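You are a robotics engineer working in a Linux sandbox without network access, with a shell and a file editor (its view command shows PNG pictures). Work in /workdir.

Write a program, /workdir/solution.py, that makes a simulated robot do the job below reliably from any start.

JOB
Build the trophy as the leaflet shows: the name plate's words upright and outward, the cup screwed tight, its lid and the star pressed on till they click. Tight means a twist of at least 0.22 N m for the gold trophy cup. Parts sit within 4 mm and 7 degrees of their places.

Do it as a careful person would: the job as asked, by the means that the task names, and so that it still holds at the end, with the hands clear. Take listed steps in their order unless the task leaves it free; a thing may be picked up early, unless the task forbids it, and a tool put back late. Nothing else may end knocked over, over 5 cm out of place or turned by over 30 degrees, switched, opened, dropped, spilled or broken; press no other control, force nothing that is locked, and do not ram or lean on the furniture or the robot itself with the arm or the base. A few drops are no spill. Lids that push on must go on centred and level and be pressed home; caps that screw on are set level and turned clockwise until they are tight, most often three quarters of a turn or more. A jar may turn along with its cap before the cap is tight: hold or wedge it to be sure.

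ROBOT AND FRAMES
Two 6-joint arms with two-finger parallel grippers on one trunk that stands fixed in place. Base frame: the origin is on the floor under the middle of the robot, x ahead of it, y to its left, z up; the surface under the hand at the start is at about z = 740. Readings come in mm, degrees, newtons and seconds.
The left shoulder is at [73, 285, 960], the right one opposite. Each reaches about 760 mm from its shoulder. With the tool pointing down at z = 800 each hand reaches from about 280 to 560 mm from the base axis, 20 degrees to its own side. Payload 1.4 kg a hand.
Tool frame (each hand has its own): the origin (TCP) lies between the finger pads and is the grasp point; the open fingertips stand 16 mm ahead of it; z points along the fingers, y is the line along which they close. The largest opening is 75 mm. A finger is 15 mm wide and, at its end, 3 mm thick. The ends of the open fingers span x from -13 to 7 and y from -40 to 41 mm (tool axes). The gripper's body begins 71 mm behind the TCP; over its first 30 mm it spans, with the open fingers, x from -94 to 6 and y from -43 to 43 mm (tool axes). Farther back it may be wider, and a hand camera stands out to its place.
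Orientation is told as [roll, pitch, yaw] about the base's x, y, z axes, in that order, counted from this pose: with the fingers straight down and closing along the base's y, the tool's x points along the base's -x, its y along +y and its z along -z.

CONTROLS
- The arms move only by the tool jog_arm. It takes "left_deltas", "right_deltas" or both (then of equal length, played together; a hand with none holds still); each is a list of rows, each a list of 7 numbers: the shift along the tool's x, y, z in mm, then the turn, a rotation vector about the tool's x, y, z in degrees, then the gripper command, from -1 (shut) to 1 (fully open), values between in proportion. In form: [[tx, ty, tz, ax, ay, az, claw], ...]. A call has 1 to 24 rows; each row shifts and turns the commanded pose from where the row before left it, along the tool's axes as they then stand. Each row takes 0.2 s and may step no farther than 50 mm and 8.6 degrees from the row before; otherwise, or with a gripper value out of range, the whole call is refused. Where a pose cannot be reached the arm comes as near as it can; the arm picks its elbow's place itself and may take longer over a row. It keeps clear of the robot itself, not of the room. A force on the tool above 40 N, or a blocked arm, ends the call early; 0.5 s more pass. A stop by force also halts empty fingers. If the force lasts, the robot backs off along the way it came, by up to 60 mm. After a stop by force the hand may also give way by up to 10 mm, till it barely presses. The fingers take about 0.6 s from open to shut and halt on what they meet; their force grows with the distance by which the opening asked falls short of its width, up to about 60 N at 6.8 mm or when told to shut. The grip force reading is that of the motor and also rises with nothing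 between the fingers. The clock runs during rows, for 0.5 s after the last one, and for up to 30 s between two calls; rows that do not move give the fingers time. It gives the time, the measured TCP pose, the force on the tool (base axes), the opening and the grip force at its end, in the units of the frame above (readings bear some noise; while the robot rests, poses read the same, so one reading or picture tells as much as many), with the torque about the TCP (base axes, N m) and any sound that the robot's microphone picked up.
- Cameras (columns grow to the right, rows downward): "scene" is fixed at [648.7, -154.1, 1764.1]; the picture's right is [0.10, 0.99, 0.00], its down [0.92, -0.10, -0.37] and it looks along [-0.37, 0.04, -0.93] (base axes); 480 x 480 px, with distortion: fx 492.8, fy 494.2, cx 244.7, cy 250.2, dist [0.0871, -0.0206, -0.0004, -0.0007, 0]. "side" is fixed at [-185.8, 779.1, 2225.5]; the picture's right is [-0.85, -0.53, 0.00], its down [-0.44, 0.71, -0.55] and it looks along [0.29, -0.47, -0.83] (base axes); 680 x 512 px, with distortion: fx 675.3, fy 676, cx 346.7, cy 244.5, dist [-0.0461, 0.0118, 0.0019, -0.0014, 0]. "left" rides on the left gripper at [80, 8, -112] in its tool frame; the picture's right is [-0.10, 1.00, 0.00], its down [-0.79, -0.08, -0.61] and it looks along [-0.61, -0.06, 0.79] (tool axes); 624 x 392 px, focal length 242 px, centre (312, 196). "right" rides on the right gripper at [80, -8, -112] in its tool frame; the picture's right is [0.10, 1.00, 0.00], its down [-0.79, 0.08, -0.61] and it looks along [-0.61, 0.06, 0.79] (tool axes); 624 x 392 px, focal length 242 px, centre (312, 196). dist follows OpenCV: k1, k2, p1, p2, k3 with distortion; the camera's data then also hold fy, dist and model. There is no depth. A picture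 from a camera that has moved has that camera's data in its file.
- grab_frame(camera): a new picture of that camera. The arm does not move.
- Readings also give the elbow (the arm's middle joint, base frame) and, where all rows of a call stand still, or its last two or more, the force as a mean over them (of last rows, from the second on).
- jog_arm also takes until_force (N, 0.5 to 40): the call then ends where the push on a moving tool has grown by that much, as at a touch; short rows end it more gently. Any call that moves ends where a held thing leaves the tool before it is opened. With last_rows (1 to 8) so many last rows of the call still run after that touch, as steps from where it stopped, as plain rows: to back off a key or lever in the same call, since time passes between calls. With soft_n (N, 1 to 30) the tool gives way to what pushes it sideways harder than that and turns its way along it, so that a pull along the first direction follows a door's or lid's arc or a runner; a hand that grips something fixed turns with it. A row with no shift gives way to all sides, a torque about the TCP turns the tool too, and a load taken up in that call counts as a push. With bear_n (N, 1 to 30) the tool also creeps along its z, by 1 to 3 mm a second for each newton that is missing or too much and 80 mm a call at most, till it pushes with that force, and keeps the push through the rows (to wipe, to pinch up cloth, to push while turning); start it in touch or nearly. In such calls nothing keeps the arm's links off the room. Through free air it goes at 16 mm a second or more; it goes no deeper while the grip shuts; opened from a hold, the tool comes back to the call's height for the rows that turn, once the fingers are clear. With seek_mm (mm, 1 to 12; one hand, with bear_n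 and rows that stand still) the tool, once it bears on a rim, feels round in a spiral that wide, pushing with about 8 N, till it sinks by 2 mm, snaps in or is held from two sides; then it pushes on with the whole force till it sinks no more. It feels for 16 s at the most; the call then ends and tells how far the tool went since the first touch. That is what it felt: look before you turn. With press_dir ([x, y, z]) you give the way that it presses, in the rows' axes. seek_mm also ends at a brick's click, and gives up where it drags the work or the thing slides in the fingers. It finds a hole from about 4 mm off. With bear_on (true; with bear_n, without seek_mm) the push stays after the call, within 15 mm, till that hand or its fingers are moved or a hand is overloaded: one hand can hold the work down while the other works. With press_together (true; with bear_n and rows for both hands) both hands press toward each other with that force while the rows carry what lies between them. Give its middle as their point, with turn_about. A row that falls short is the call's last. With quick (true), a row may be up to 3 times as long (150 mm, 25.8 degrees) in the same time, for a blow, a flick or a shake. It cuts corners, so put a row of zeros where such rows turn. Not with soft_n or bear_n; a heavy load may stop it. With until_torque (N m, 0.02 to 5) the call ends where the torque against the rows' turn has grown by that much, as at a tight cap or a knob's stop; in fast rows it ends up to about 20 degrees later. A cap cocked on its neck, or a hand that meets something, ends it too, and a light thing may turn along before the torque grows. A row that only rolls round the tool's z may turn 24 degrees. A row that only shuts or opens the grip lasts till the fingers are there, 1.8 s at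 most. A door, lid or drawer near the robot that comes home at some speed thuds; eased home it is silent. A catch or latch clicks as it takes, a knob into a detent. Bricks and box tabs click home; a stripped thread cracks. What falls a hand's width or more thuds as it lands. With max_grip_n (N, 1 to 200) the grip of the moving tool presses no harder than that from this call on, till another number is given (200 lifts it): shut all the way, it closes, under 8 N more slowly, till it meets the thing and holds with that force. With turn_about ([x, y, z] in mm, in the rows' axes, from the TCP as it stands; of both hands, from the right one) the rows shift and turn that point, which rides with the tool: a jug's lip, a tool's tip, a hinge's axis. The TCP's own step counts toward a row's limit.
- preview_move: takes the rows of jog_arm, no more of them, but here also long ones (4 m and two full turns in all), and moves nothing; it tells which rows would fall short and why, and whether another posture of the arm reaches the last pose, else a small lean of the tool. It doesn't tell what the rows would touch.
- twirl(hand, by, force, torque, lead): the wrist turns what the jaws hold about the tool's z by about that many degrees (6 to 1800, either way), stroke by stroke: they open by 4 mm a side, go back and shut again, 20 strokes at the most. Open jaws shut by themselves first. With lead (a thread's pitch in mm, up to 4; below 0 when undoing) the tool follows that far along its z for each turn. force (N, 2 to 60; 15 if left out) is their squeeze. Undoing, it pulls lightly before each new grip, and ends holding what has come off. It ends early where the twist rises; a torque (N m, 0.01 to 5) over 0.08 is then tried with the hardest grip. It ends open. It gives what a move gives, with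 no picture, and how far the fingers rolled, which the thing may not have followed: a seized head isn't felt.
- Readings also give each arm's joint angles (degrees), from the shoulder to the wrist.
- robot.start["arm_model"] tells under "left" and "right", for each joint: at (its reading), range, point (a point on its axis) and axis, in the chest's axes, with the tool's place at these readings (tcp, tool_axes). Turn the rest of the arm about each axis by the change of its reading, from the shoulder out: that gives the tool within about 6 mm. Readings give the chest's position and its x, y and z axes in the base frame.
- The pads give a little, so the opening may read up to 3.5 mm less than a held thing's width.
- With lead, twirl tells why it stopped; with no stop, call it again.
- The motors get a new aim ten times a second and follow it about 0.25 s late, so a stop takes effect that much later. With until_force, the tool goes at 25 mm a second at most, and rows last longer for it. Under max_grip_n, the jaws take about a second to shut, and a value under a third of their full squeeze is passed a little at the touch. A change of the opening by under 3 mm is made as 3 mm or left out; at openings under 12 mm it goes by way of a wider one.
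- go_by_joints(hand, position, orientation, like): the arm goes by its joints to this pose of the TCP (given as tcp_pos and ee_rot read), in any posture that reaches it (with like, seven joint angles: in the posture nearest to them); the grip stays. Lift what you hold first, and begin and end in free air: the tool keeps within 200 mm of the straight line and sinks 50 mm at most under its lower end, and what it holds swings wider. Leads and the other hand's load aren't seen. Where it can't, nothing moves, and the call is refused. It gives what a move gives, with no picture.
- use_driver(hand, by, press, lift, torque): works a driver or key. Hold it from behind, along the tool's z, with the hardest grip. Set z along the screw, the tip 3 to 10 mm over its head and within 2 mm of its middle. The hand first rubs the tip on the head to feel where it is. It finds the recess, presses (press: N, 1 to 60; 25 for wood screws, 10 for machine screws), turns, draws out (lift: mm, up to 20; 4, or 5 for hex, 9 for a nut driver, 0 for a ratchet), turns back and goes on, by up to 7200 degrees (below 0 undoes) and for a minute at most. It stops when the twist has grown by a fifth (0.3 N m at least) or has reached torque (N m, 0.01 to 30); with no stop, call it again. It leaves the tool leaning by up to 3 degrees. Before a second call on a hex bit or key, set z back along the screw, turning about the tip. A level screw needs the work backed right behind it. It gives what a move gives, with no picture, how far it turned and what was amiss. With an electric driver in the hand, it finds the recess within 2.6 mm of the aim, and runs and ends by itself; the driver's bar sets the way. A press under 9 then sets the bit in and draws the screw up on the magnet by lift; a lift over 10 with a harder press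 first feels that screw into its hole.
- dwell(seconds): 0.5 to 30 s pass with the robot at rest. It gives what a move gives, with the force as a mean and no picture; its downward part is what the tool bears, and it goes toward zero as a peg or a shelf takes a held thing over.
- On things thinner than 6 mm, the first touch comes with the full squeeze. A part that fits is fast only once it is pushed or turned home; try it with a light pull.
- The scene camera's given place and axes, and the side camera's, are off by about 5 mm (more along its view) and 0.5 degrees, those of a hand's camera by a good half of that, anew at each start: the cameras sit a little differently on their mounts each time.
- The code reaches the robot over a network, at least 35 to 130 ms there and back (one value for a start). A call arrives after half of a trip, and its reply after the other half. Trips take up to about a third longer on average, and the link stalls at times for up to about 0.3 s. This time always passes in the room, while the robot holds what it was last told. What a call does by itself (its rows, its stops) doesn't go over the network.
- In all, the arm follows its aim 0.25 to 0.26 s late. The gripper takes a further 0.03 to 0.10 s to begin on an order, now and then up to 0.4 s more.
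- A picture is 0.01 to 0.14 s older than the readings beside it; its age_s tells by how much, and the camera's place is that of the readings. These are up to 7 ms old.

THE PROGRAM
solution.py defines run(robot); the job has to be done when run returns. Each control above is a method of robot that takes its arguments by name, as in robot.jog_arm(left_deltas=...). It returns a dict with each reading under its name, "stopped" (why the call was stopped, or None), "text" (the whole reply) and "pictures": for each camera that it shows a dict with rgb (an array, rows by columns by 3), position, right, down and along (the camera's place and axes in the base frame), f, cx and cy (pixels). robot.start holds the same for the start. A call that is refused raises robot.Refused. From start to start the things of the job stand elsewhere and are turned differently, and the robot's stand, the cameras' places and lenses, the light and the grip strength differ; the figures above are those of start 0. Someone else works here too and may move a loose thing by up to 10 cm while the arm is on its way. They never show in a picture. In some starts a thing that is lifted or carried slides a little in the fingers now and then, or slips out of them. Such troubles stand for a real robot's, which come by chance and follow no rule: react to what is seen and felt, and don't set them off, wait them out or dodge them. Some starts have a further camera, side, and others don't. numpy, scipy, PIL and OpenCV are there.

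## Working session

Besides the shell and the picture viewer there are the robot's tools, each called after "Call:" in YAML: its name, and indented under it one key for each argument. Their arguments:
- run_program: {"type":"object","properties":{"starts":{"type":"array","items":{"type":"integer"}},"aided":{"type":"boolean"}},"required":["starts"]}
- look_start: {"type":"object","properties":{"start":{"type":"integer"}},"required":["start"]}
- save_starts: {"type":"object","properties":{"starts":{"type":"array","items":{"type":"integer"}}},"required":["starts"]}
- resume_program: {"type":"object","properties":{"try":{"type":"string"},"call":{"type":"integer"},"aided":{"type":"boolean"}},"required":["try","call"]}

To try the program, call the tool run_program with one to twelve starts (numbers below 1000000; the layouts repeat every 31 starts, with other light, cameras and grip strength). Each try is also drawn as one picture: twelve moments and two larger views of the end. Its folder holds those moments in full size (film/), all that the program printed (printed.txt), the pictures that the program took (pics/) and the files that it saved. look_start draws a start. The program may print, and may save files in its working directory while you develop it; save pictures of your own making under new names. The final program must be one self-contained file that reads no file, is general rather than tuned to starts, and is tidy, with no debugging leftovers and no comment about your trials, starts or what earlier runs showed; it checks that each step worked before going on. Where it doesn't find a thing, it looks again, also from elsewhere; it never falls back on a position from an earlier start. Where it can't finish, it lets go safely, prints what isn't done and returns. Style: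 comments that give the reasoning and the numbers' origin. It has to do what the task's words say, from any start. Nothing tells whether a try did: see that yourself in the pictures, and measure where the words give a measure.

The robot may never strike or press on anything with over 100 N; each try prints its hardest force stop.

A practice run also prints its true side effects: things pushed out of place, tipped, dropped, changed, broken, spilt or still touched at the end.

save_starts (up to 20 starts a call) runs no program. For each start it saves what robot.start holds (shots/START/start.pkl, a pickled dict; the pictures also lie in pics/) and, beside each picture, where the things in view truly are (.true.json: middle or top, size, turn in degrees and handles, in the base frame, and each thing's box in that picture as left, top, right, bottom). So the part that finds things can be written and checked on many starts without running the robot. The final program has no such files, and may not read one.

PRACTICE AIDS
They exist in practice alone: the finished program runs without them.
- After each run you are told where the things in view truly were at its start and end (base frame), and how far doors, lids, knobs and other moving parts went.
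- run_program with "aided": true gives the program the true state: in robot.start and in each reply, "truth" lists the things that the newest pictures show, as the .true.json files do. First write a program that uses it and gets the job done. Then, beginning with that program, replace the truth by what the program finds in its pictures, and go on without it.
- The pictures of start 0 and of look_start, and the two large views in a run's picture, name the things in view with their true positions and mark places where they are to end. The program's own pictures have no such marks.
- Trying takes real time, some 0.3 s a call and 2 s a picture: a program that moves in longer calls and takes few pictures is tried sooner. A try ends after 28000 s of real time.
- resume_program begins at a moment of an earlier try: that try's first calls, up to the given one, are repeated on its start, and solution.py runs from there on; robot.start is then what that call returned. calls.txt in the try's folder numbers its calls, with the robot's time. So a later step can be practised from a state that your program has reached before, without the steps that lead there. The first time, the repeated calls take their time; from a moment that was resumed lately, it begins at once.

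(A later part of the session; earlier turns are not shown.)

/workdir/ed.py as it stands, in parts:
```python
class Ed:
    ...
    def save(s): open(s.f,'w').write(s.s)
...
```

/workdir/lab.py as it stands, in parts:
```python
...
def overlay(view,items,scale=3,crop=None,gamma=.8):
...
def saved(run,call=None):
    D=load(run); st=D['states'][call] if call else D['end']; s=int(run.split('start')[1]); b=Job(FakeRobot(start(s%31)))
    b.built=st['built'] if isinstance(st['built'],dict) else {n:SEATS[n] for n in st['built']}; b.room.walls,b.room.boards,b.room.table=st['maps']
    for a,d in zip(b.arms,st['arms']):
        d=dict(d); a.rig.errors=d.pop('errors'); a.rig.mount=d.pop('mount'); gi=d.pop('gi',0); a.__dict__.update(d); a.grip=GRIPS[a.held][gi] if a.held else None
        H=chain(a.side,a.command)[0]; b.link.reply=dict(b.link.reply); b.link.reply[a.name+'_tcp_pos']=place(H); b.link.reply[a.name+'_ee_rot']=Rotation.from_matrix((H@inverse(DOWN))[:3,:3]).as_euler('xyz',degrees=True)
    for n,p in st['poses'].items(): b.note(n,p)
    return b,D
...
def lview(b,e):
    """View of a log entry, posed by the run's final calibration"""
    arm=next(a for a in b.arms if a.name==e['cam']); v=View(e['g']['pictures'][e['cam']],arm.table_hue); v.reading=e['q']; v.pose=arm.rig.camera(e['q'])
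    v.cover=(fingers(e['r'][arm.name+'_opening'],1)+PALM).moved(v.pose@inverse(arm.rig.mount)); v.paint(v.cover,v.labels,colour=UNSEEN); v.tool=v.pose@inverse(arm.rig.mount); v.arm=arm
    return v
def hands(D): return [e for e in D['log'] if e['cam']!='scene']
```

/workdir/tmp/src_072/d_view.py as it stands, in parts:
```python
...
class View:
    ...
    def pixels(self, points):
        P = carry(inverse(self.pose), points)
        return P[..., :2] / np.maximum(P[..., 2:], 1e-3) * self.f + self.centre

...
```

Call:
run_program:
  starts: [0,1,2,3,4,5,6,8,9,10,11,12]
  aided: true

```text
start 0: the program ran to its end; ended at 179 s after 89 calls; force stops 0; side effects: none; picture: runs/074_start0/film.png
truly, at the start (base frame, mm): trophy base middle [336.0, -165.0, 824.0], turned -98.0 degrees; silver name plate middle [467.0, 98.0, 763.0], turned -94.0 degrees; white marble drum middle [492.0, -93.0, 749.0], turned -76.0 degrees; gold column dish middle [357.0, -427.0, 746.0], turned -138.0 degrees; blue column middle [388.0, -14.0, 775.0], turned -54.0 degrees; silver column top middle [494.0, -198.0, 748.0], turned 39.0 degrees; gold cup stem middle [370.0, 119.0, 754.0], turned 31.0 degrees; gold trophy cup middle [231.0, -478.0, 769.0], turned -164.0 degrees; gold cup lid middle [263.0, -345.0, 755.0], turned -144.0 degrees; red star middle [226.0, 285.0, 746.0], turned -9.0 degrees; parts stand middle [466.0, 73.0, 747.0], turned -94.0 degrees; leaflet middle [663.0, -20.0, 873.0], turned -90.0 degrees
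truly, at the end (base frame, mm): trophy base middle [336.0, -165.0, 824.0], turned -98.0 degrees; silver name plate middle [450.0, 77.0, 755.0], turned -110.0 degrees; white marble drum middle [492.0, -93.0, 749.0], turned -76.0 degrees; gold column dish middle [357.0, -427.0, 746.0], turned -138.0 degrees; blue column middle [388.0, -14.0, 775.0], turned -54.0 degrees; silver column top middle [494.0, -198.0, 748.0], turned 39.0 degrees; gold cup stem middle [370.0, 119.0, 754.0], turned 31.0 degrees; gold trophy cup middle [231.0, -478.0, 769.0], turned -164.0 degrees; gold cup lid middle [263.0, -345.0, 755.0], turned -144.0 degrees; red star middle [226.0, 285.0, 746.0], turned -9.0 degrees; leaflet middle [663.0, -20.0, 873.0], turned -90.0 degrees; parts stand middle [464.0, 74.0, 747.0], turned -94.0 degrees
[32.77  9.75 15.  ] {'name': 'silver name plate', 'centre': [450.0, 77.0, 755.0], 'size': [62.0, 2.0, 38.0], 'yaw': -110.0, 'tilt': 90, 'foot_top_z': [754.0, 756.0]} {'name': 'parts stand', 'centre': [464.0, 74.0, 747.0], 'size': [150.0, 40.0, 14.0], 'yaw': -94.0, 'tilt': 0, 'foot_top_z': [740.0, 754.0]}

start 1: the program ran to its end; ended at 185 s after 89 calls; force stops 0; side effects: none; picture: runs/074_start1/film.png
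truly, at the start (base frame, mm): trophy base middle [224.0, -150.0, 824.0], turned 44.0 degrees; silver name plate middle [503.0, 53.0, 763.0], turned -122.0 degrees; white marble drum middle [286.0, 10.0, 749.0], turned 126.0 degrees; gold column dish middle [229.0, -316.0, 746.0], turned -61.0 degrees; blue column middle [481.0, -102.0, 775.0], turned 111.0 degrees; silver column top middle [361.0, -159.0, 748.0], turned -65.0 degrees; gold cup stem middle [290.0, 170.0, 754.0], turned 14.0 degrees; gold trophy cup middle [366.0, -302.0, 769.0], turned 15.0 degrees; gold cup lid middle [474.0, -217.0, 755.0], turned -163.0 degrees; red star middle [491.0, 161.0, 746.0], turned 47.0 degrees; parts stand middle [490.0, 31.0, 747.0], turned -122.0 degrees; leaflet middle [675.0, -186.0, 873.0], turned -89.0 degrees
truly, at the end (base frame, mm): trophy base middle [224.0, -150.0, 824.0], turned 44.0 degrees; silver name plate middle [519.0, 11.0, 749.0], turned -122.0 degrees; white marble drum middle [286.0, 10.0, 749.0], turned 126.0 degrees; gold column dish middle [229.0, -316.0, 746.0], turned -61.0 degrees; blue column middle [481.0, -102.0, 775.0], turned 111.0 degrees; silver column top middle [361.0, -159.0, 748.0], turned -65.0 degrees; gold cup stem middle [290.0, 170.0, 754.0], turned 14.0 degrees; gold trophy cup middle [366.0, -302.0, 769.0], turned 15.0 degrees; gold cup lid middle [474.0, -217.0, 755.0], turned -163.0 degrees; red star middle [491.0, 161.0, 746.0], turned 47.0 degrees; leaflet middle [675.0, -186.0, 873.0], turned -89.0 degrees; parts stand middle [490.0, 31.0, 747.0], turned -122.0 degrees
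[35.45 -7.08 40.  ] {'name': 'silver name plate', 'centre': [519.0, 11.0, 749.0], 'size': [62.0, 2.0, 38.0], 'yaw': -122.0, 'tilt': 113, 'foot_top_z': [740.0, 757.0]} {'name': 'parts stand', 'centre': [490.0, 31.0, 747.0], 'size': [150.0, 40.0, 14.0], 'yaw': -122.0, 'tilt': 0, 'foot_top_z': [740.0, 754.0]}

start 2: the program ran to its end; ended at 178 s after 89 calls; force stops 0; side effects: none; picture: runs/074_start2/film.png
truly, at the start (base frame, mm): trophy base middle [352.0, -35.0, 824.0], turned -110.0 degrees; silver name plate middle [490.0, 82.0, 763.0], turned -117.0 degrees; white marble drum middle [585.0, 203.0, 749.0], turned 88.0 degrees; gold column dish middle [387.0, -370.0, 746.0], turned 35.0 degrees; blue column middle [484.0, -106.0, 775.0], turned 40.0 degrees; silver column top middle [479.0, -493.0, 748.0], turned -139.0 degrees; gold cup stem middle [270.0, 204.0, 754.0], turned 130.0 degrees; gold trophy cup middle [353.0, -192.0, 769.0], turned 178.0 degrees; gold cup lid middle [482.0, -284.0, 755.0], turned 4.0 degrees; red star middle [478.0, -183.0, 746.0], turned 51.0 degrees; parts stand middle [479.0, 60.0, 747.0], turned -117.0 degrees; leaflet middle [712.0, -162.0, 873.0], turned -92.0 degrees
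truly, at the end (base frame, mm): trophy base middle [352.0, -35.0, 824.0], turned -110.0 degrees; silver name plate middle [467.0, 78.0, 755.0], turned -128.0 degrees; white marble drum middle [585.0, 203.0, 749.0], turned 88.0 degrees; gold column dish middle [387.0, -370.0, 746.0], turned 35.0 degrees; blue column middle [484.0, -106.0, 775.0], turned 40.0 degrees; silver column top middle [479.0, -493.0, 748.0], turned -139.0 degrees; gold cup stem middle [270.0, 204.0, 754.0], turned 130.0 degrees; gold trophy cup middle [353.0, -192.0, 769.0], turned 178.0 degrees; gold cup lid middle [482.0, -284.0, 755.0], turned 4.0 degrees; red star middle [478.0, -183.0, 746.0], turned 51.0 degrees; parts stand middle [478.0, 60.0, 747.0], turned -117.0 degrees; leaflet middle [712.0, -162.0, 873.0], turned -92.0 degrees
[ 6.47  8.14 40.  ] {'name': 'silver name plate', 'centre': [467.0, 78.0, 755.0], 'size': [62.0, 2.0, 38.0], 'yaw': -128.0, 'tilt': 90, 'foot_top_z': [754.0, 756.0]} {'name': 'parts stand', 'centre': [478.0, 60.0, 747.0], 'size': [150.0, 40.0, 14.0], 'yaw': -117.0, 'tilt': 0, 'foot_top_z': [740.0, 754.0]}

start 3: the program ran to its end; ended at 183 s after 93 calls; force stops 0; side effects: none; picture: runs/074_start3/film.png
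truly, at the start (base frame, mm): trophy base middle [511.0, 77.0, 824.0], turned 71.0 degrees; silver name plate middle [656.0, 66.0, 763.0], turned -67.0 degrees; white marble drum middle [535.0, -41.0, 749.0], turned 146.0 degrees; gold column dish middle [569.0, -242.0, 746.0], turned -12.0 degrees; blue column middle [426.0, 220.0, 775.0], turned 158.0 degrees; silver column top middle [546.0, -432.0, 748.0], turned -72.0 degrees; gold cup stem middle [417.0, 288.0, 754.0], turned 175.0 degrees; gold trophy cup middle [409.0, -118.0, 769.0], turned 80.0 degrees; gold cup lid middle [653.0, -246.0, 755.0], turned 17.0 degrees; red star middle [501.0, 229.0, 746.0], turned -135.0 degrees
truly, at the end (base frame, mm): trophy base middle [434.0, 124.0, 824.0], turned 67.0 degrees; silver name plate middle [707.0, 73.0, 741.0], turned -50.0 degrees; white marble drum middle [535.0, -41.0, 749.0], turned 146.0 degrees; gold column dish middle [569.0, -242.0, 746.0], turned -12.0 degrees; blue column middle [426.0, 220.0, 775.0], turned 158.0 degrees; silver column top middle [546.0, -432.0, 748.0], turned -72.0 degrees; gold cup stem middle [417.0, 288.0, 754.0], turned 175.0 degrees; gold trophy cup middle [409.0, -118.0, 769.0], turned 80.0 degrees; gold cup lid middle [653.0, -246.0, 755.0], turned 17.0 degrees; red star middle [501.0, 229.0, 746.0], turned -135.0 degrees; parts stand middle [665.0, 43.0, 747.0], turned -67.0 degrees
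[ 3.03  4.32 15.  ] {'name': 'silver name plate', 'centre': [707.0, 73.0, 741.0], 'size': [62.0, 2.0, 38.0], 'yaw': -50.0, 'tilt': 90, 'foot_top_z': [740.0, 742.0]} {'name': 'parts stand', 'centre': [665.0, 43.0, 747.0], 'size': [150.0, 40.0, 14.0], 'yaw': -67.0, 'tilt': 0, 'foot_top_z': [740.0, 754.0]}

start 4: the program ran to its end; ended at 179 s after 88 calls; force stops 0; side effects: none; picture: runs/074_start4/film.png
truly, at the start (base frame, mm): trophy base middle [280.0, -112.0, 824.0], turned -68.0 degrees; silver name plate middle [452.0, 154.0, 763.0], turned -88.0 degrees; white marble drum middle [384.0, 172.0, 749.0], turned 93.0 degrees; gold column dish middle [462.0, -328.0, 746.0], turned -117.0 degrees; blue column middle [265.0, 433.0, 775.0], turned 2.0 degrees; silver column top middle [451.0, -88.0, 748.0], turned 149.0 degrees; gold cup stem middle [216.0, 178.0, 754.0], turned -50.0 degrees; gold trophy cup middle [401.0, -167.0, 769.0], turned -88.0 degrees; gold cup lid middle [330.0, 5.0, 755.0], turned 27.0 degrees; red star middle [468.0, 3.0, 746.0], turned 60.0 degrees; parts stand middle [454.0, 129.0, 747.0], turned -88.0 degrees; leaflet middle [646.0, -21.0, 873.0], turned -88.0 degrees
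truly, at the end (base frame, mm): trophy base middle [280.0, -112.0, 824.0], turned -68.0 degrees; silver name plate middle [425.0, 129.0, 752.0], turned -92.0 degrees; white marble drum middle [384.0, 172.0, 749.0], turned 93.0 degrees; gold column dish middle [462.0, -328.0, 746.0], turned -117.0 degrees; blue column middle [265.0, 433.0, 775.0], turned 2.0 degrees; silver column top middle [451.0, -88.0, 748.0], turned 149.0 degrees; gold cup stem middle [216.0, 178.0, 754.0], turned -50.0 degrees; gold trophy cup middle [401.0, -167.0, 769.0], turned -88.0 degrees; gold cup lid middle [330.0, 5.0, 755.0], turned 27.0 degrees; red star middle [468.0, 3.0, 746.0], turned 60.0 degrees; leaflet middle [646.0, -21.0, 873.0], turned -88.0 degrees; parts stand middle [453.0, 127.0, 747.0], turned -88.0 degrees
[24.38 -4.95  0.  ] {'name': 'silver name plate', 'centre': [425.0, 129.0, 752.0], 'size': [62.0, 2.0, 38.0], 'yaw': -92.0, 'tilt': 123, 'foot_top_z': [740.0, 763.0]} {'name': 'parts stand', 'centre': [453.0, 127.0, 747.0], 'size': [150.0, 40.0, 14.0], 'yaw': -88.0, 'tilt': 0, 'foot_top_z': [740.0, 754.0]}

start 5: the program ran to its end; ended at 179 s after 89 calls; force stops 0; side effects: none; picture: runs/074_start5/film.png
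truly, at the start (base frame, mm): trophy base middle [628.0, 55.0, 824.0], turned -88.0 degrees; silver name plate middle [617.0, 242.0, 763.0], turned -104.0 degrees; white marble drum middle [428.0, 23.0, 749.0], turned -159.0 degrees; gold column dish middle [461.0, -132.0, 746.0], turned -54.0 degrees; blue column middle [517.0, 318.0, 775.0], turned 146.0 degrees; silver column top middle [568.0, -102.0, 748.0], turned -6.0 degrees; gold cup stem middle [425.0, 262.0, 754.0], turned -11.0 degrees; gold trophy cup middle [467.0, 145.0, 769.0], turned -30.0 degrees; gold cup lid middle [554.0, -313.0, 755.0], turned -35.0 degrees; red star middle [381.0, 121.0, 746.0], turned -58.0 degrees; parts stand middle [612.0, 217.0, 747.0], turned -104.0 degrees
truly, at the end (base frame, mm): trophy base middle [628.0, 55.0, 824.0], turned -88.0 degrees; silver name plate middle [575.0, 221.0, 749.0], turned -104.0 degrees; white marble drum middle [428.0, 23.0, 749.0], turned -159.0 degrees; gold column dish middle [461.0, -132.0, 746.0], turned -54.0 degrees; blue column middle [517.0, 318.0, 775.0], turned 146.0 degrees; silver column top middle [568.0, -102.0, 748.0], turned -6.0 degrees; gold cup stem middle [425.0, 262.0, 754.0], turned -11.0 degrees; gold trophy cup middle [467.0, 145.0, 769.0], turned -30.0 degrees; gold cup lid middle [554.0, -313.0, 755.0], turned -35.0 degrees; red star middle [381.0, 121.0, 746.0], turned -58.0 degrees
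[23.33 -6.32 15.  ] {'name': 'silver name plate', 'centre': [575.0, 221.0, 749.0], 'size': [62.0, 2.0, 38.0], 'yaw': -104.0, 'tilt': 114, 'foot_top_z': [740.0, 758.0]} {'name': 'parts stand', 'centre': [609.0, 218.0, 747.0], 'size': [150.0, 40.0, 14.0], 'yaw': -104.0, 'tilt': 0, 'foot_top_z': [740.0, 754.0]}

start 6: the program ran to its end; ended at 181 s after 88 calls; force stops 0; side effects: none; picture: runs/074_start6/film.png
truly, at the start (base frame, mm): trophy base middle [512.0, -230.0, 824.0], turned 1.0 degrees; silver name plate middle [549.0, -47.0, 763.0], turned -66.0 degrees; white marble drum middle [460.0, 166.0, 749.0], turned -95.0 degrees; gold column dish middle [481.0, -345.0, 746.0], turned 18.0 degrees; blue column middle [331.0, -42.0, 775.0], turned -104.0 degrees; silver column top middle [445.0, -465.0, 748.0], turned -33.0 degrees; gold cup stem middle [354.0, 62.0, 754.0], turned 65.0 degrees; gold trophy cup middle [456.0, -56.0, 769.0], turned -102.0 degrees; gold cup lid middle [378.0, -211.0, 755.0], turned -113.0 degrees; red star middle [447.0, 56.0, 746.0], turned 156.0 degrees; parts stand middle [559.0, -70.0, 747.0], turned -66.0 degrees
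truly, at the end (base frame, mm): trophy base middle [512.0, -230.0, 824.0], turned 1.0 degrees; silver name plate middle [569.0, -63.0, 755.0], turned -52.0 degrees; white marble drum middle [460.0, 166.0, 749.0], turned -95.0 degrees; gold column dish middle [481.0, -345.0, 746.0], turned 18.0 degrees; blue column middle [331.0, -42.0, 775.0], turned -104.0 degrees; silver column top middle [445.0, -465.0, 748.0], turned -33.0 degrees; gold cup stem middle [354.0, 62.0, 754.0], turned 65.0 degrees; gold trophy cup middle [456.0, -56.0, 769.0], turned -102.0 degrees; gold cup lid middle [378.0, -211.0, 755.0], turned -113.0 degrees; red star middle [447.0, 56.0, 746.0], turned 156.0 degrees; parts stand middle [557.0, -71.0, 747.0], turned -66.0 degrees
[20.54 -1.63 40.  ] {'name': 'silver name plate', 'centre': [569.0, -63.0, 755.0], 'size': [62.0, 2.0, 38.0], 'yaw': -52.0, 'tilt': 90, 'foot_top_z': [754.0, 756.0]} {'name': 'parts stand', 'centre': [557.0, -71.0, 747.0], 'size': [150.0, 40.0, 14.0], 'yaw': -66.0, 'tilt': 0, 'foot_top_z': [740.0, 754.0]}

start 8: the program ran to its end; ended at 183 s after 89 calls; force stops 0; side effects: none; picture: runs/074_start8/film.png
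truly, at the start (base frame, mm): trophy base middle [316.0, -122.0, 824.0], turned 13.0 degrees; silver name plate middle [580.0, 2.0, 763.0], turned -71.0 degrees; white marble drum middle [336.0, 79.0, 749.0], turned 4.0 degrees; gold column dish middle [489.0, -349.0, 746.0], turned -119.0 degrees; blue column middle [456.0, 321.0, 775.0], turned 109.0 degrees; silver column top middle [361.0, -422.0, 748.0], turned -136.0 degrees; gold cup stem middle [448.0, -67.0, 754.0], turned 97.0 degrees; gold trophy cup middle [464.0, -247.0, 769.0], turned 40.0 degrees; gold cup lid middle [614.0, -383.0, 755.0], turned -8.0 degrees; red star middle [567.0, -265.0, 746.0], turned -158.0 degrees; parts stand middle [589.0, -21.0, 747.0], turned -71.0 degrees
truly, at the end (base frame, mm): trophy base middle [316.0, -122.0, 824.0], turned 13.0 degrees; silver name plate middle [576.0, -23.0, 755.0], turned -44.0 degrees; white marble drum middle [336.0, 79.0, 749.0], turned 4.0 degrees; gold column dish middle [489.0, -349.0, 746.0], turned -119.0 degrees; blue column middle [456.0, 321.0, 775.0], turned 109.0 degrees; silver column top middle [361.0, -422.0, 748.0], turned -136.0 degrees; gold cup stem middle [448.0, -67.0, 754.0], turned 97.0 degrees; gold trophy cup middle [464.0, -247.0, 769.0], turned 40.0 degrees; gold cup lid middle [614.0, -383.0, 755.0], turned -8.0 degrees; red star middle [567.0, -265.0, 746.0], turned -158.0 degrees; parts stand middle [587.0, -22.0, 747.0], turned -70.0 degrees
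[17.03  1.48 15.  ] {'name': 'silver name plate', 'centre': [576.0, -23.0, 755.0], 'size': [62.0, 2.0, 38.0], 'yaw': -44.0, 'tilt': 90, 'foot_top_z': [754.0, 756.0]} {'name': 'parts stand', 'centre': [587.0, -22.0, 747.0], 'size': [150.0, 40.0, 14.0], 'yaw': -70.0, 'tilt': 0, 'foot_top_z': [740.0, 754.0]}

start 9: the program ran to its end; ended at 189 s after 92 calls; force stops 0; side effects: none; picture: runs/074_start9/film.png
truly, at the start (base frame, mm): trophy base middle [412.0, 34.0, 824.0], turned 174.0 degrees; silver name plate middle [661.0, 16.0, 763.0], turned -73.0 degrees; white marble drum middle [446.0, -225.0, 749.0], turned 159.0 degrees; gold column dish middle [562.0, -49.0, 746.0], turned -163.0 degrees; blue column middle [575.0, 187.0, 775.0], turned -39.0 degrees; silver column top middle [565.0, -454.0, 748.0], turned -41.0 degrees; gold cup stem middle [465.0, -87.0, 754.0], turned 45.0 degrees; gold trophy cup middle [576.0, -311.0, 769.0], turned 152.0 degrees; gold cup lid middle [664.0, -156.0, 755.0], turned 167.0 degrees; red star middle [498.0, 219.0, 746.0], turned -85.0 degrees; parts stand middle [669.0, -8.0, 747.0], turned -73.0 degrees
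truly, at the end (base frame, mm): trophy base middle [412.0, 34.0, 824.0], turned 174.0 degrees; silver name plate middle [668.0, 11.0, 755.0], turned -75.0 degrees; white marble drum middle [446.0, -225.0, 749.0], turned 159.0 degrees; gold column dish middle [562.0, -49.0, 746.0], turned -163.0 degrees; blue column middle [575.0, 187.0, 775.0], turned -39.0 degrees; silver column top middle [565.0, -454.0, 748.0], turned -41.0 degrees; gold cup stem middle [465.0, -87.0, 754.0], turned 45.0 degrees; gold trophy cup middle [576.0, -311.0, 769.0], turned 152.0 degrees; gold cup lid middle [664.0, -156.0, 755.0], turned 167.0 degrees; red star middle [498.0, 219.0, 746.0], turned -85.0 degrees; parts stand middle [667.0, -8.0, 747.0], turned -73.0 degrees
[  7.57 -11.94   0.  ] {'name': 'silver name plate', 'centre': [668.0, 11.0, 755.0], 'size': [62.0, 2.0, 38.0], 'yaw': -75.0, 'tilt': 90, 'foot_top_z': [754.0, 756.0]} {'name': 'parts stand', 'centre': [667.0, -8.0, 747.0], 'size': [150.0, 40.0, 14.0], 'yaw': -73.0, 'tilt': 0, 'foot_top_z': [740.0, 754.0]}

start 10: the program ran to its end; ended at 183 s after 87 calls; force stops 0; side effects: none; picture: runs/074_start10/film.png
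truly, at the start (base frame, mm): trophy base middle [545.0, -64.0, 824.0], turned -177.0 degrees; silver name plate middle [635.0, 188.0, 763.0], turned -92.0 degrees; white marble drum middle [395.0, 49.0, 749.0], turned 31.0 degrees; gold column dish middle [401.0, -56.0, 746.0], turned 87.0 degrees; blue column middle [438.0, 237.0, 775.0], turned 73.0 degrees; silver column top middle [525.0, -343.0, 748.0], turned 171.0 degrees; gold cup stem middle [499.0, 141.0, 754.0], turned 50.0 degrees; gold trophy cup middle [550.0, 66.0, 769.0], turned 164.0 degrees; gold cup lid middle [511.0, -221.0, 755.0], turned -90.0 degrees; red star middle [584.0, 316.0, 746.0], turned 112.0 degrees; parts stand middle [635.0, 163.0, 747.0], turned -92.0 degrees
truly, at the end (base frame, mm): trophy base middle [545.0, -64.0, 824.0], turned -177.0 degrees; silver name plate middle [590.0, 147.0, 741.0], turned -93.0 degrees; white marble drum middle [395.0, 49.0, 749.0], turned 31.0 degrees; gold column dish middle [401.0, -56.0, 746.0], turned 87.0 degrees; blue column middle [438.0, 237.0, 775.0], turned 73.0 degrees; silver column top middle [525.0, -343.0, 748.0], turned 171.0 degrees; gold cup stem middle [499.0, 141.0, 754.0], turned 50.0 degrees; gold trophy cup middle [550.0, 66.0, 769.0], turned 164.0 degrees; gold cup lid middle [511.0, -221.0, 755.0], turned -90.0 degrees; red star middle [584.0, 316.0, 746.0], turned 112.0 degrees
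[27.16 12.59 70.  ] {'name': 'silver name plate', 'centre': [590.0, 147.0, 741.0], 'size': [62.0, 2.0, 38.0], 'yaw': -93.0, 'tilt': 90, 'foot_top_z': [740.0, 742.0]} {'name': 'parts stand', 'centre': [632.0, 163.0, 747.0], 'size': [150.0, 40.0, 14.0], 'yaw': -92.0, 'tilt': 0, 'foot_top_z': [740.0, 754.0]}

start 11: the program ran to its end; ended at 182 s after 89 calls; force stops 0; side effects: none; picture: runs/074_start11/film.png
truly, at the start (base frame, mm): trophy base middle [351.0, -21.0, 824.0], turned -94.0 degrees; silver name plate middle [463.0, 231.0, 763.0], turned -79.0 degrees; white marble drum middle [339.0, 208.0, 749.0], turned 169.0 degrees; gold column dish middle [345.0, 124.0, 746.0], turned -174.0 degrees; blue column middle [555.0, 380.0, 775.0], turned -74.0 degrees; silver column top middle [448.0, -308.0, 748.0], turned -82.0 degrees; gold cup stem middle [412.0, 78.0, 754.0], turned 63.0 degrees; gold trophy cup middle [552.0, -168.0, 769.0], turned -141.0 degrees; gold cup lid middle [488.0, 68.0, 755.0], turned 138.0 degrees; red star middle [221.0, 28.0, 746.0], turned 63.0 degrees; parts stand middle [469.0, 206.0, 747.0], turned -79.0 degrees
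truly, at the end (base frame, mm): trophy base middle [351.0, -21.0, 824.0], turned -94.0 degrees; silver name plate middle [460.0, 201.0, 755.0], turned -106.0 degrees; white marble drum middle [339.0, 208.0, 749.0], turned 169.0 degrees; gold column dish middle [345.0, 124.0, 746.0], turned -174.0 degrees; blue column middle [555.0, 380.0, 775.0], turned -74.0 degrees; silver column top middle [448.0, -308.0, 748.0], turned -82.0 degrees; gold cup stem middle [412.0, 78.0, 754.0], turned 63.0 degrees; gold trophy cup middle [552.0, -168.0, 769.0], turned -141.0 degrees; gold cup lid middle [488.0, 68.0, 755.0], turned 138.0 degrees; red star middle [221.0, 28.0, 746.0], turned 63.0 degrees; parts stand middle [468.0, 206.0, 747.0], turned -79.0 degrees; leaflet middle [744.0, 33.0, 873.0], turned -92.0 degrees
[36.37 10.79  0.  ] {'name': 'silver name plate', 'centre': [460.0, 201.0, 755.0], 'size': [62.0, 2.0, 38.0], 'yaw': -106.0, 'tilt': 90, 'foot_top_z': [754.0, 756.0]} {'name': 'parts stand', 'centre': [468.0, 206.0, 747.0], 'size': [150.0, 40.0, 14.0], 'yaw': -79.0, 'tilt': 0, 'foot_top_z': [740.0, 754.0]}

start 12: the program ran to its end; ended at 189 s after 89 calls; force stops 0; side effects: none; picture: runs/074_start12/film.png
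truly, at the start (base frame, mm): trophy base middle [529.0, -82.0, 824.0], turned 22.0 degrees; silver name plate middle [574.0, 159.0, 763.0], turned -75.0 degrees; white marble drum middle [326.0, 222.0, 749.0], turned -86.0 degrees; gold column dish middle [443.0, 43.0, 746.0], turned -104.0 degrees; blue column middle [536.0, 362.0, 775.0], turned 158.0 degrees; silver column top middle [401.0, -125.0, 748.0], turned -68.0 degrees; gold cup stem middle [329.0, -21.0, 754.0], turned 33.0 degrees; gold trophy cup middle [471.0, -226.0, 769.0], turned 165.0 degrees; gold cup lid middle [286.0, -260.0, 755.0], turned 143.0 degrees; red star middle [381.0, 326.0, 746.0], turned 140.0 degrees; parts stand middle [581.0, 135.0, 747.0], turned -75.0 degrees; leaflet middle [741.0, -61.0, 873.0], turned -91.0 degrees
truly, at the end (base frame, mm): trophy base middle [529.0, -82.0, 824.0], turned 22.0 degrees; silver name plate middle [570.0, 120.0, 755.0], turned -48.0 degrees; white marble drum middle [326.0, 222.0, 749.0], turned -86.0 degrees; gold column dish middle [443.0, 43.0, 746.0], turned -104.0 degrees; blue column middle [536.0, 362.0, 775.0], turned 158.0 degrees; silver column top middle [401.0, -125.0, 748.0], turned -68.0 degrees; gold cup stem middle [329.0, -21.0, 754.0], turned 33.0 degrees; gold trophy cup middle [471.0, -226.0, 769.0], turned 165.0 degrees; gold cup lid middle [286.0, -260.0, 755.0], turned 143.0 degrees; red star middle [381.0, 326.0, 746.0], turned 140.0 degrees; leaflet middle [741.0, -61.0, 873.0], turned -91.0 degrees; parts stand middle [579.0, 133.0, 747.0], turned -75.0 degrees
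[29.92  0.19  0.  ] {'name': 'silver name plate', 'centre': [570.0, 120.0, 755.0], 'size': [62.0, 2.0, 38.0], 'yaw': -48.0, 'tilt': 90, 'foot_top_z': [754.0, 756.0]} {'name': 'parts stand', 'centre': [579.0, 133.0, 747.0], 'size': [150.0, 40.0, 14.0], 'yaw': -75.0, 'tilt': 0, 'foot_top_z': [740.0, 754.0]}
```

```bash
cd /workdir && cat src/b_shapes.py | sed -n 1,200p; python - <<'EOF'
import sys; sys.path.insert(0,'/workdir')
from lab import *
from PIL import Image
ims=[]
for s in (0,1,4,5,3,10):
    b,D=saved(f'074_start{s}')
    es=hands(D)[-6:]
    t=next(t for e in D['log'][::-1] for t in e['g'].get('truth',[]) if t['name']=='silver name plate')
    row=[]
    for e in es:
        v=lview(b,e); u=v.pixels(np.array(t['centre']))
        row.append(overlay(v,[],2,(u[0],u[1],60)))
    ims.append(np.hstack(row))
Image.fromarray(np.vstack(ims)).save('tmp/o.png')
EOF
```

```text
# ---------------------------------------------------------------------------------------------
# Shapes. Each piece tells what lies inside it, which edges it offers to an eye (points,
# tangents, weights) and which point sets make up its outline.
# ---------------------------------------------------------------------------------------------

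GREEN, GREY, GOLD, RED, BLUE = range(5)         # colour classes; GOLD takes in wood, GREY black and white
SKIN = 0.15                                     # an edge must not be hidden by its own surface


def circle(radius, z, count):
    a = np.linspace(0, 2 * np.pi, count, endpoint=False)
    return np.c_[radius * np.cos(a), radius * np.sin(a), np.full(count, z)]


def segment(a, b, step, weight):
    count = int(norm(b - a) / step + 0.5)
    u = (np.arange(count)[:, None] + 0.5) / max(count, 1)
    return np.c_[a + u * (b - a), np.tile(np.r_[b - a, weight], (count, 1))]


class Lathe:
    """A turned piece: outer and bore are (radius, z) profiles, rings its crisp circular edges.

    Polished flanks mirror the table, so that their outline is faint; flank is its weight.
    """

    def __init__(self, colour, outer, bore=(), rings=(), flank=1.0):
        self.colour, self.rings, self.flank = colour, rings, flank
        self.underside = [ring for ring in (*outer[:1], *bore[:1]) if ring[1] == 0]
        self.outer, self.bore = np.array(outer, float), np.array(bore, float).reshape(-1, 2)
        self.patches = [np.vstack([circle(*a, 20), circle(*b, 20)]) for a, b in zip(outer, outer[1:])]

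    def inside(self, P):
        r, z = np.hypot(P[..., 0], P[..., 1]), P[..., 2]
        solid = r < np.interp(z, self.outer[:, 1], self.outer[:, 0]) - SKIN
        if len(self.bore):
            solid &= r > np.interp(z, self.bore[:, 1], self.bore[:, 0], -1, -1) + SKIN
        return solid & (z > self.outer[0, 1] + SKIN) & (z < self.outer[-1, 1] - SKIN)

    def edges(self, eye, step):
        found, rings = [], [*self.rings, *self.underside * int(eye[2] < 0)]
        for radius, z in rings:
            P = circle(radius, z, int(max(10, 2 * np.pi * radius / step)))
            found.append(np.c_[P, -P[:, 1], P[:, 0], 0 * P[:, 0], np.ones(len(P))])
        # The outline of the flanks: ring points where the surface turns away from the eye.
        reach, bearing = max(norm(eye[:2]), 1e-6), heading(eye)
        slopes = np.arctan2(*np.diff(self.outer, axis=0).T)

        def grazing(radius, z, slope):
            cosine = (radius + np.tan(slope) * (eye[2] - z)) / reach
            return np.degrees(np.arccos(np.clip(cosine, -1, 1)))

        for a, b, slope in zip(self.outer, self.outer[1:], slopes):
            half = grazing(*a, slope)
            for sign in (-1, 1) if 0 < half < 180 else ():
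                ends = carry(turn(Z, bearing + sign * half), [[a[0], 0, a[1]], [b[0], 0, b[1]]])
                found.append(segment(*ends, step, self.flank))
        for (radius, z), below, above in zip(self.outer, np.r_[np.pi / 2, slopes], np.r_[slopes, -np.pi / 2]):
            if below > above and (radius, z) not in rings:
                P = circle(radius, z, int(max(10, 2 * np.pi * radius / step)))
                off = abs(wrap(heading(P.T) - bearing))
                P = P[(off > grazing(radius, z, below)) & (off < grazing(radius, z, above))]
                found.append(np.c_[P, -P[:, 1], P[:, 0], 0 * P[:, 0], np.full(len(P), self.flank)])
        return np.vstack(found)


class Prism:
    """A polygon drawn out from z = low to z = high."""

    def __init__(self, colour, polygon, low, high, weight=1.0):
        self.colour, self.weight, self.low, self.high = colour, weight, low, high
        self.polygon = np.array(polygon, float)
        self.sides = list(zip(self.polygon, np.roll(self.polygon, -1, 0)))
        middle = self.polygon.mean(0)
        self.patches = [np.array([[*p, z] for p in (a, b, middle) for z in (low, high)]) for a, b in self.sides]

    def inside(self, P):
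        middle = self.polygon.mean(0)
        x, y = (P[..., k] + SKIN * np.sign(P[..., k] - middle[k]) for k in (0, 1))
        solid = np.zeros(x.shape, bool)
        for a, b in self.sides:
            if a[1] != b[1]:
                solid ^= ((a[1] > y) != (b[1] > y)) & (x < a[0] + (y - a[1]) * (b[0] - a[0]) / (b[1] - a[1]))
        return solid & (P[..., 2] > self.low + SKIN) & (P[..., 2] < self.high - SKIN)

    def edges(self, eye, step):
        lines = [(np.r_[a, z], np.r_[b, z]) for a, b in self.sides for z in (self.low, self.high)]
        lines += [(np.r_[a, self.low], np.r_[a, self.high]) for a in self.polygon]
        return np.vstack([segment(a, b, step, self.weight) for a, b in lines])


def box(colour, xs, ys, zs, weight=1.0):
    return Prism(colour, [(xs[i], ys[j]) for i, j in ((0, 0), (1, 0), (1, 1), (0, 1))], *zs, weight)


class Finger:
    """A finger that lies on the +y side of its pad's plane; rows are (z, least x, most x, thickness)."""

    colour = GREY

    def __init__(self, rows, grown=0.0):
        self.rows = np.array(rows, float) + grown * np.array([0, -1, 1, 1])
        self.rows[-1, 0] += grown
        corners = [[(x, y, z) for x in (x0, x1) for y in (0, thick)] for z, x0, x1, thick in self.rows]
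        self.corners = np.array(corners)
        self.patches = [np.vstack(pair) for pair in zip(self.corners, self.corners[1:])]

    def inside(self, P):
        x0, x1, thick = (np.interp(P[..., 2], self.rows[:, 0], self.rows[:, k], np.nan, np.nan) for k in (1, 2, 3))
        return (P[..., 0] > x0 + SKIN) & (P[..., 0] < x1 - SKIN) & (P[..., 1] > SKIN) & (P[..., 1] < thick - SKIN)

    def edges(self, eye, step):
        """The outline that the hand's own camera sees: the pad's far edge, the back's near edge, the tip."""
        line = np.vstack([self.corners[:, 0], self.corners[::-1, 3]])
        return np.vstack([segment(a, b, step, 1.0) for a, b in zip(line, line[1:])])


class Model:
    """Pieces, each with its pose in the model's frame."""

    # Distances along a line of sight at which it is tested for cover: fine near the edge itself.
    SIGHT = np.r_[np.arange(0.6, 6, 0.6), np.arange(6, 30, 1.5), np.arange(30, 200, 3)]

    def __init__(self, *pieces):
        self.pieces = [p if isinstance(p, tuple) else (p, np.eye(4)) for p in pieces]

    def __add__(self, other):
        return Model(*self.pieces, *other.pieces)

    def moved(self, T):
        return Model(*[(piece, T @ P) for piece, P in self.pieces])

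    @cached_property
    def points(self):
        return np.vstack([carry(T, np.vstack(piece.patches)) for piece, T in self.pieces])

    @cached_property
    def middle(self):
        return (self.points.min(0) + self.points.max(0)) / 2

    def hides(self, points, eye):
        ways = (eye - points) / norm(eye - points, axis=1, keepdims=True)
        hidden = np.zeros(len(points), bool)
        for piece, T in self.pieces:
            corners = np.vstack(piece.patches)
            samples = carry(inverse(T), points)[:, None] + (ways @ T[:3, :3])[:, None] * self.SIGHT[:, None]
            near = ((samples > corners.min(0) - 1) & (samples < corners.max(0) + 1)).all(2)
            hidden[np.nonzero(near)[0][piece.inside(samples[near])]] = True
        return hidden

    def edges(self, eye, step):
        """Rows of point, tangent and weight for the edges that the eye sees."""
        found = []
        for piece, T in self.pieces:
            E = piece.edges(carry(inverse(T), eye), step)
            found.append(np.c_[carry(T, E[:, :3]), E[:, 3:6] @ T[:3, :3].T, E[:, 6]])
        E = np.vstack(found)
        E = E[E[:, 6] > 0]
        E[:, 3:6] /= norm(E[:, 3:6], axis=1, keepdims=True)
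        return E[~self.hides(E[:, :3], eye)]
```

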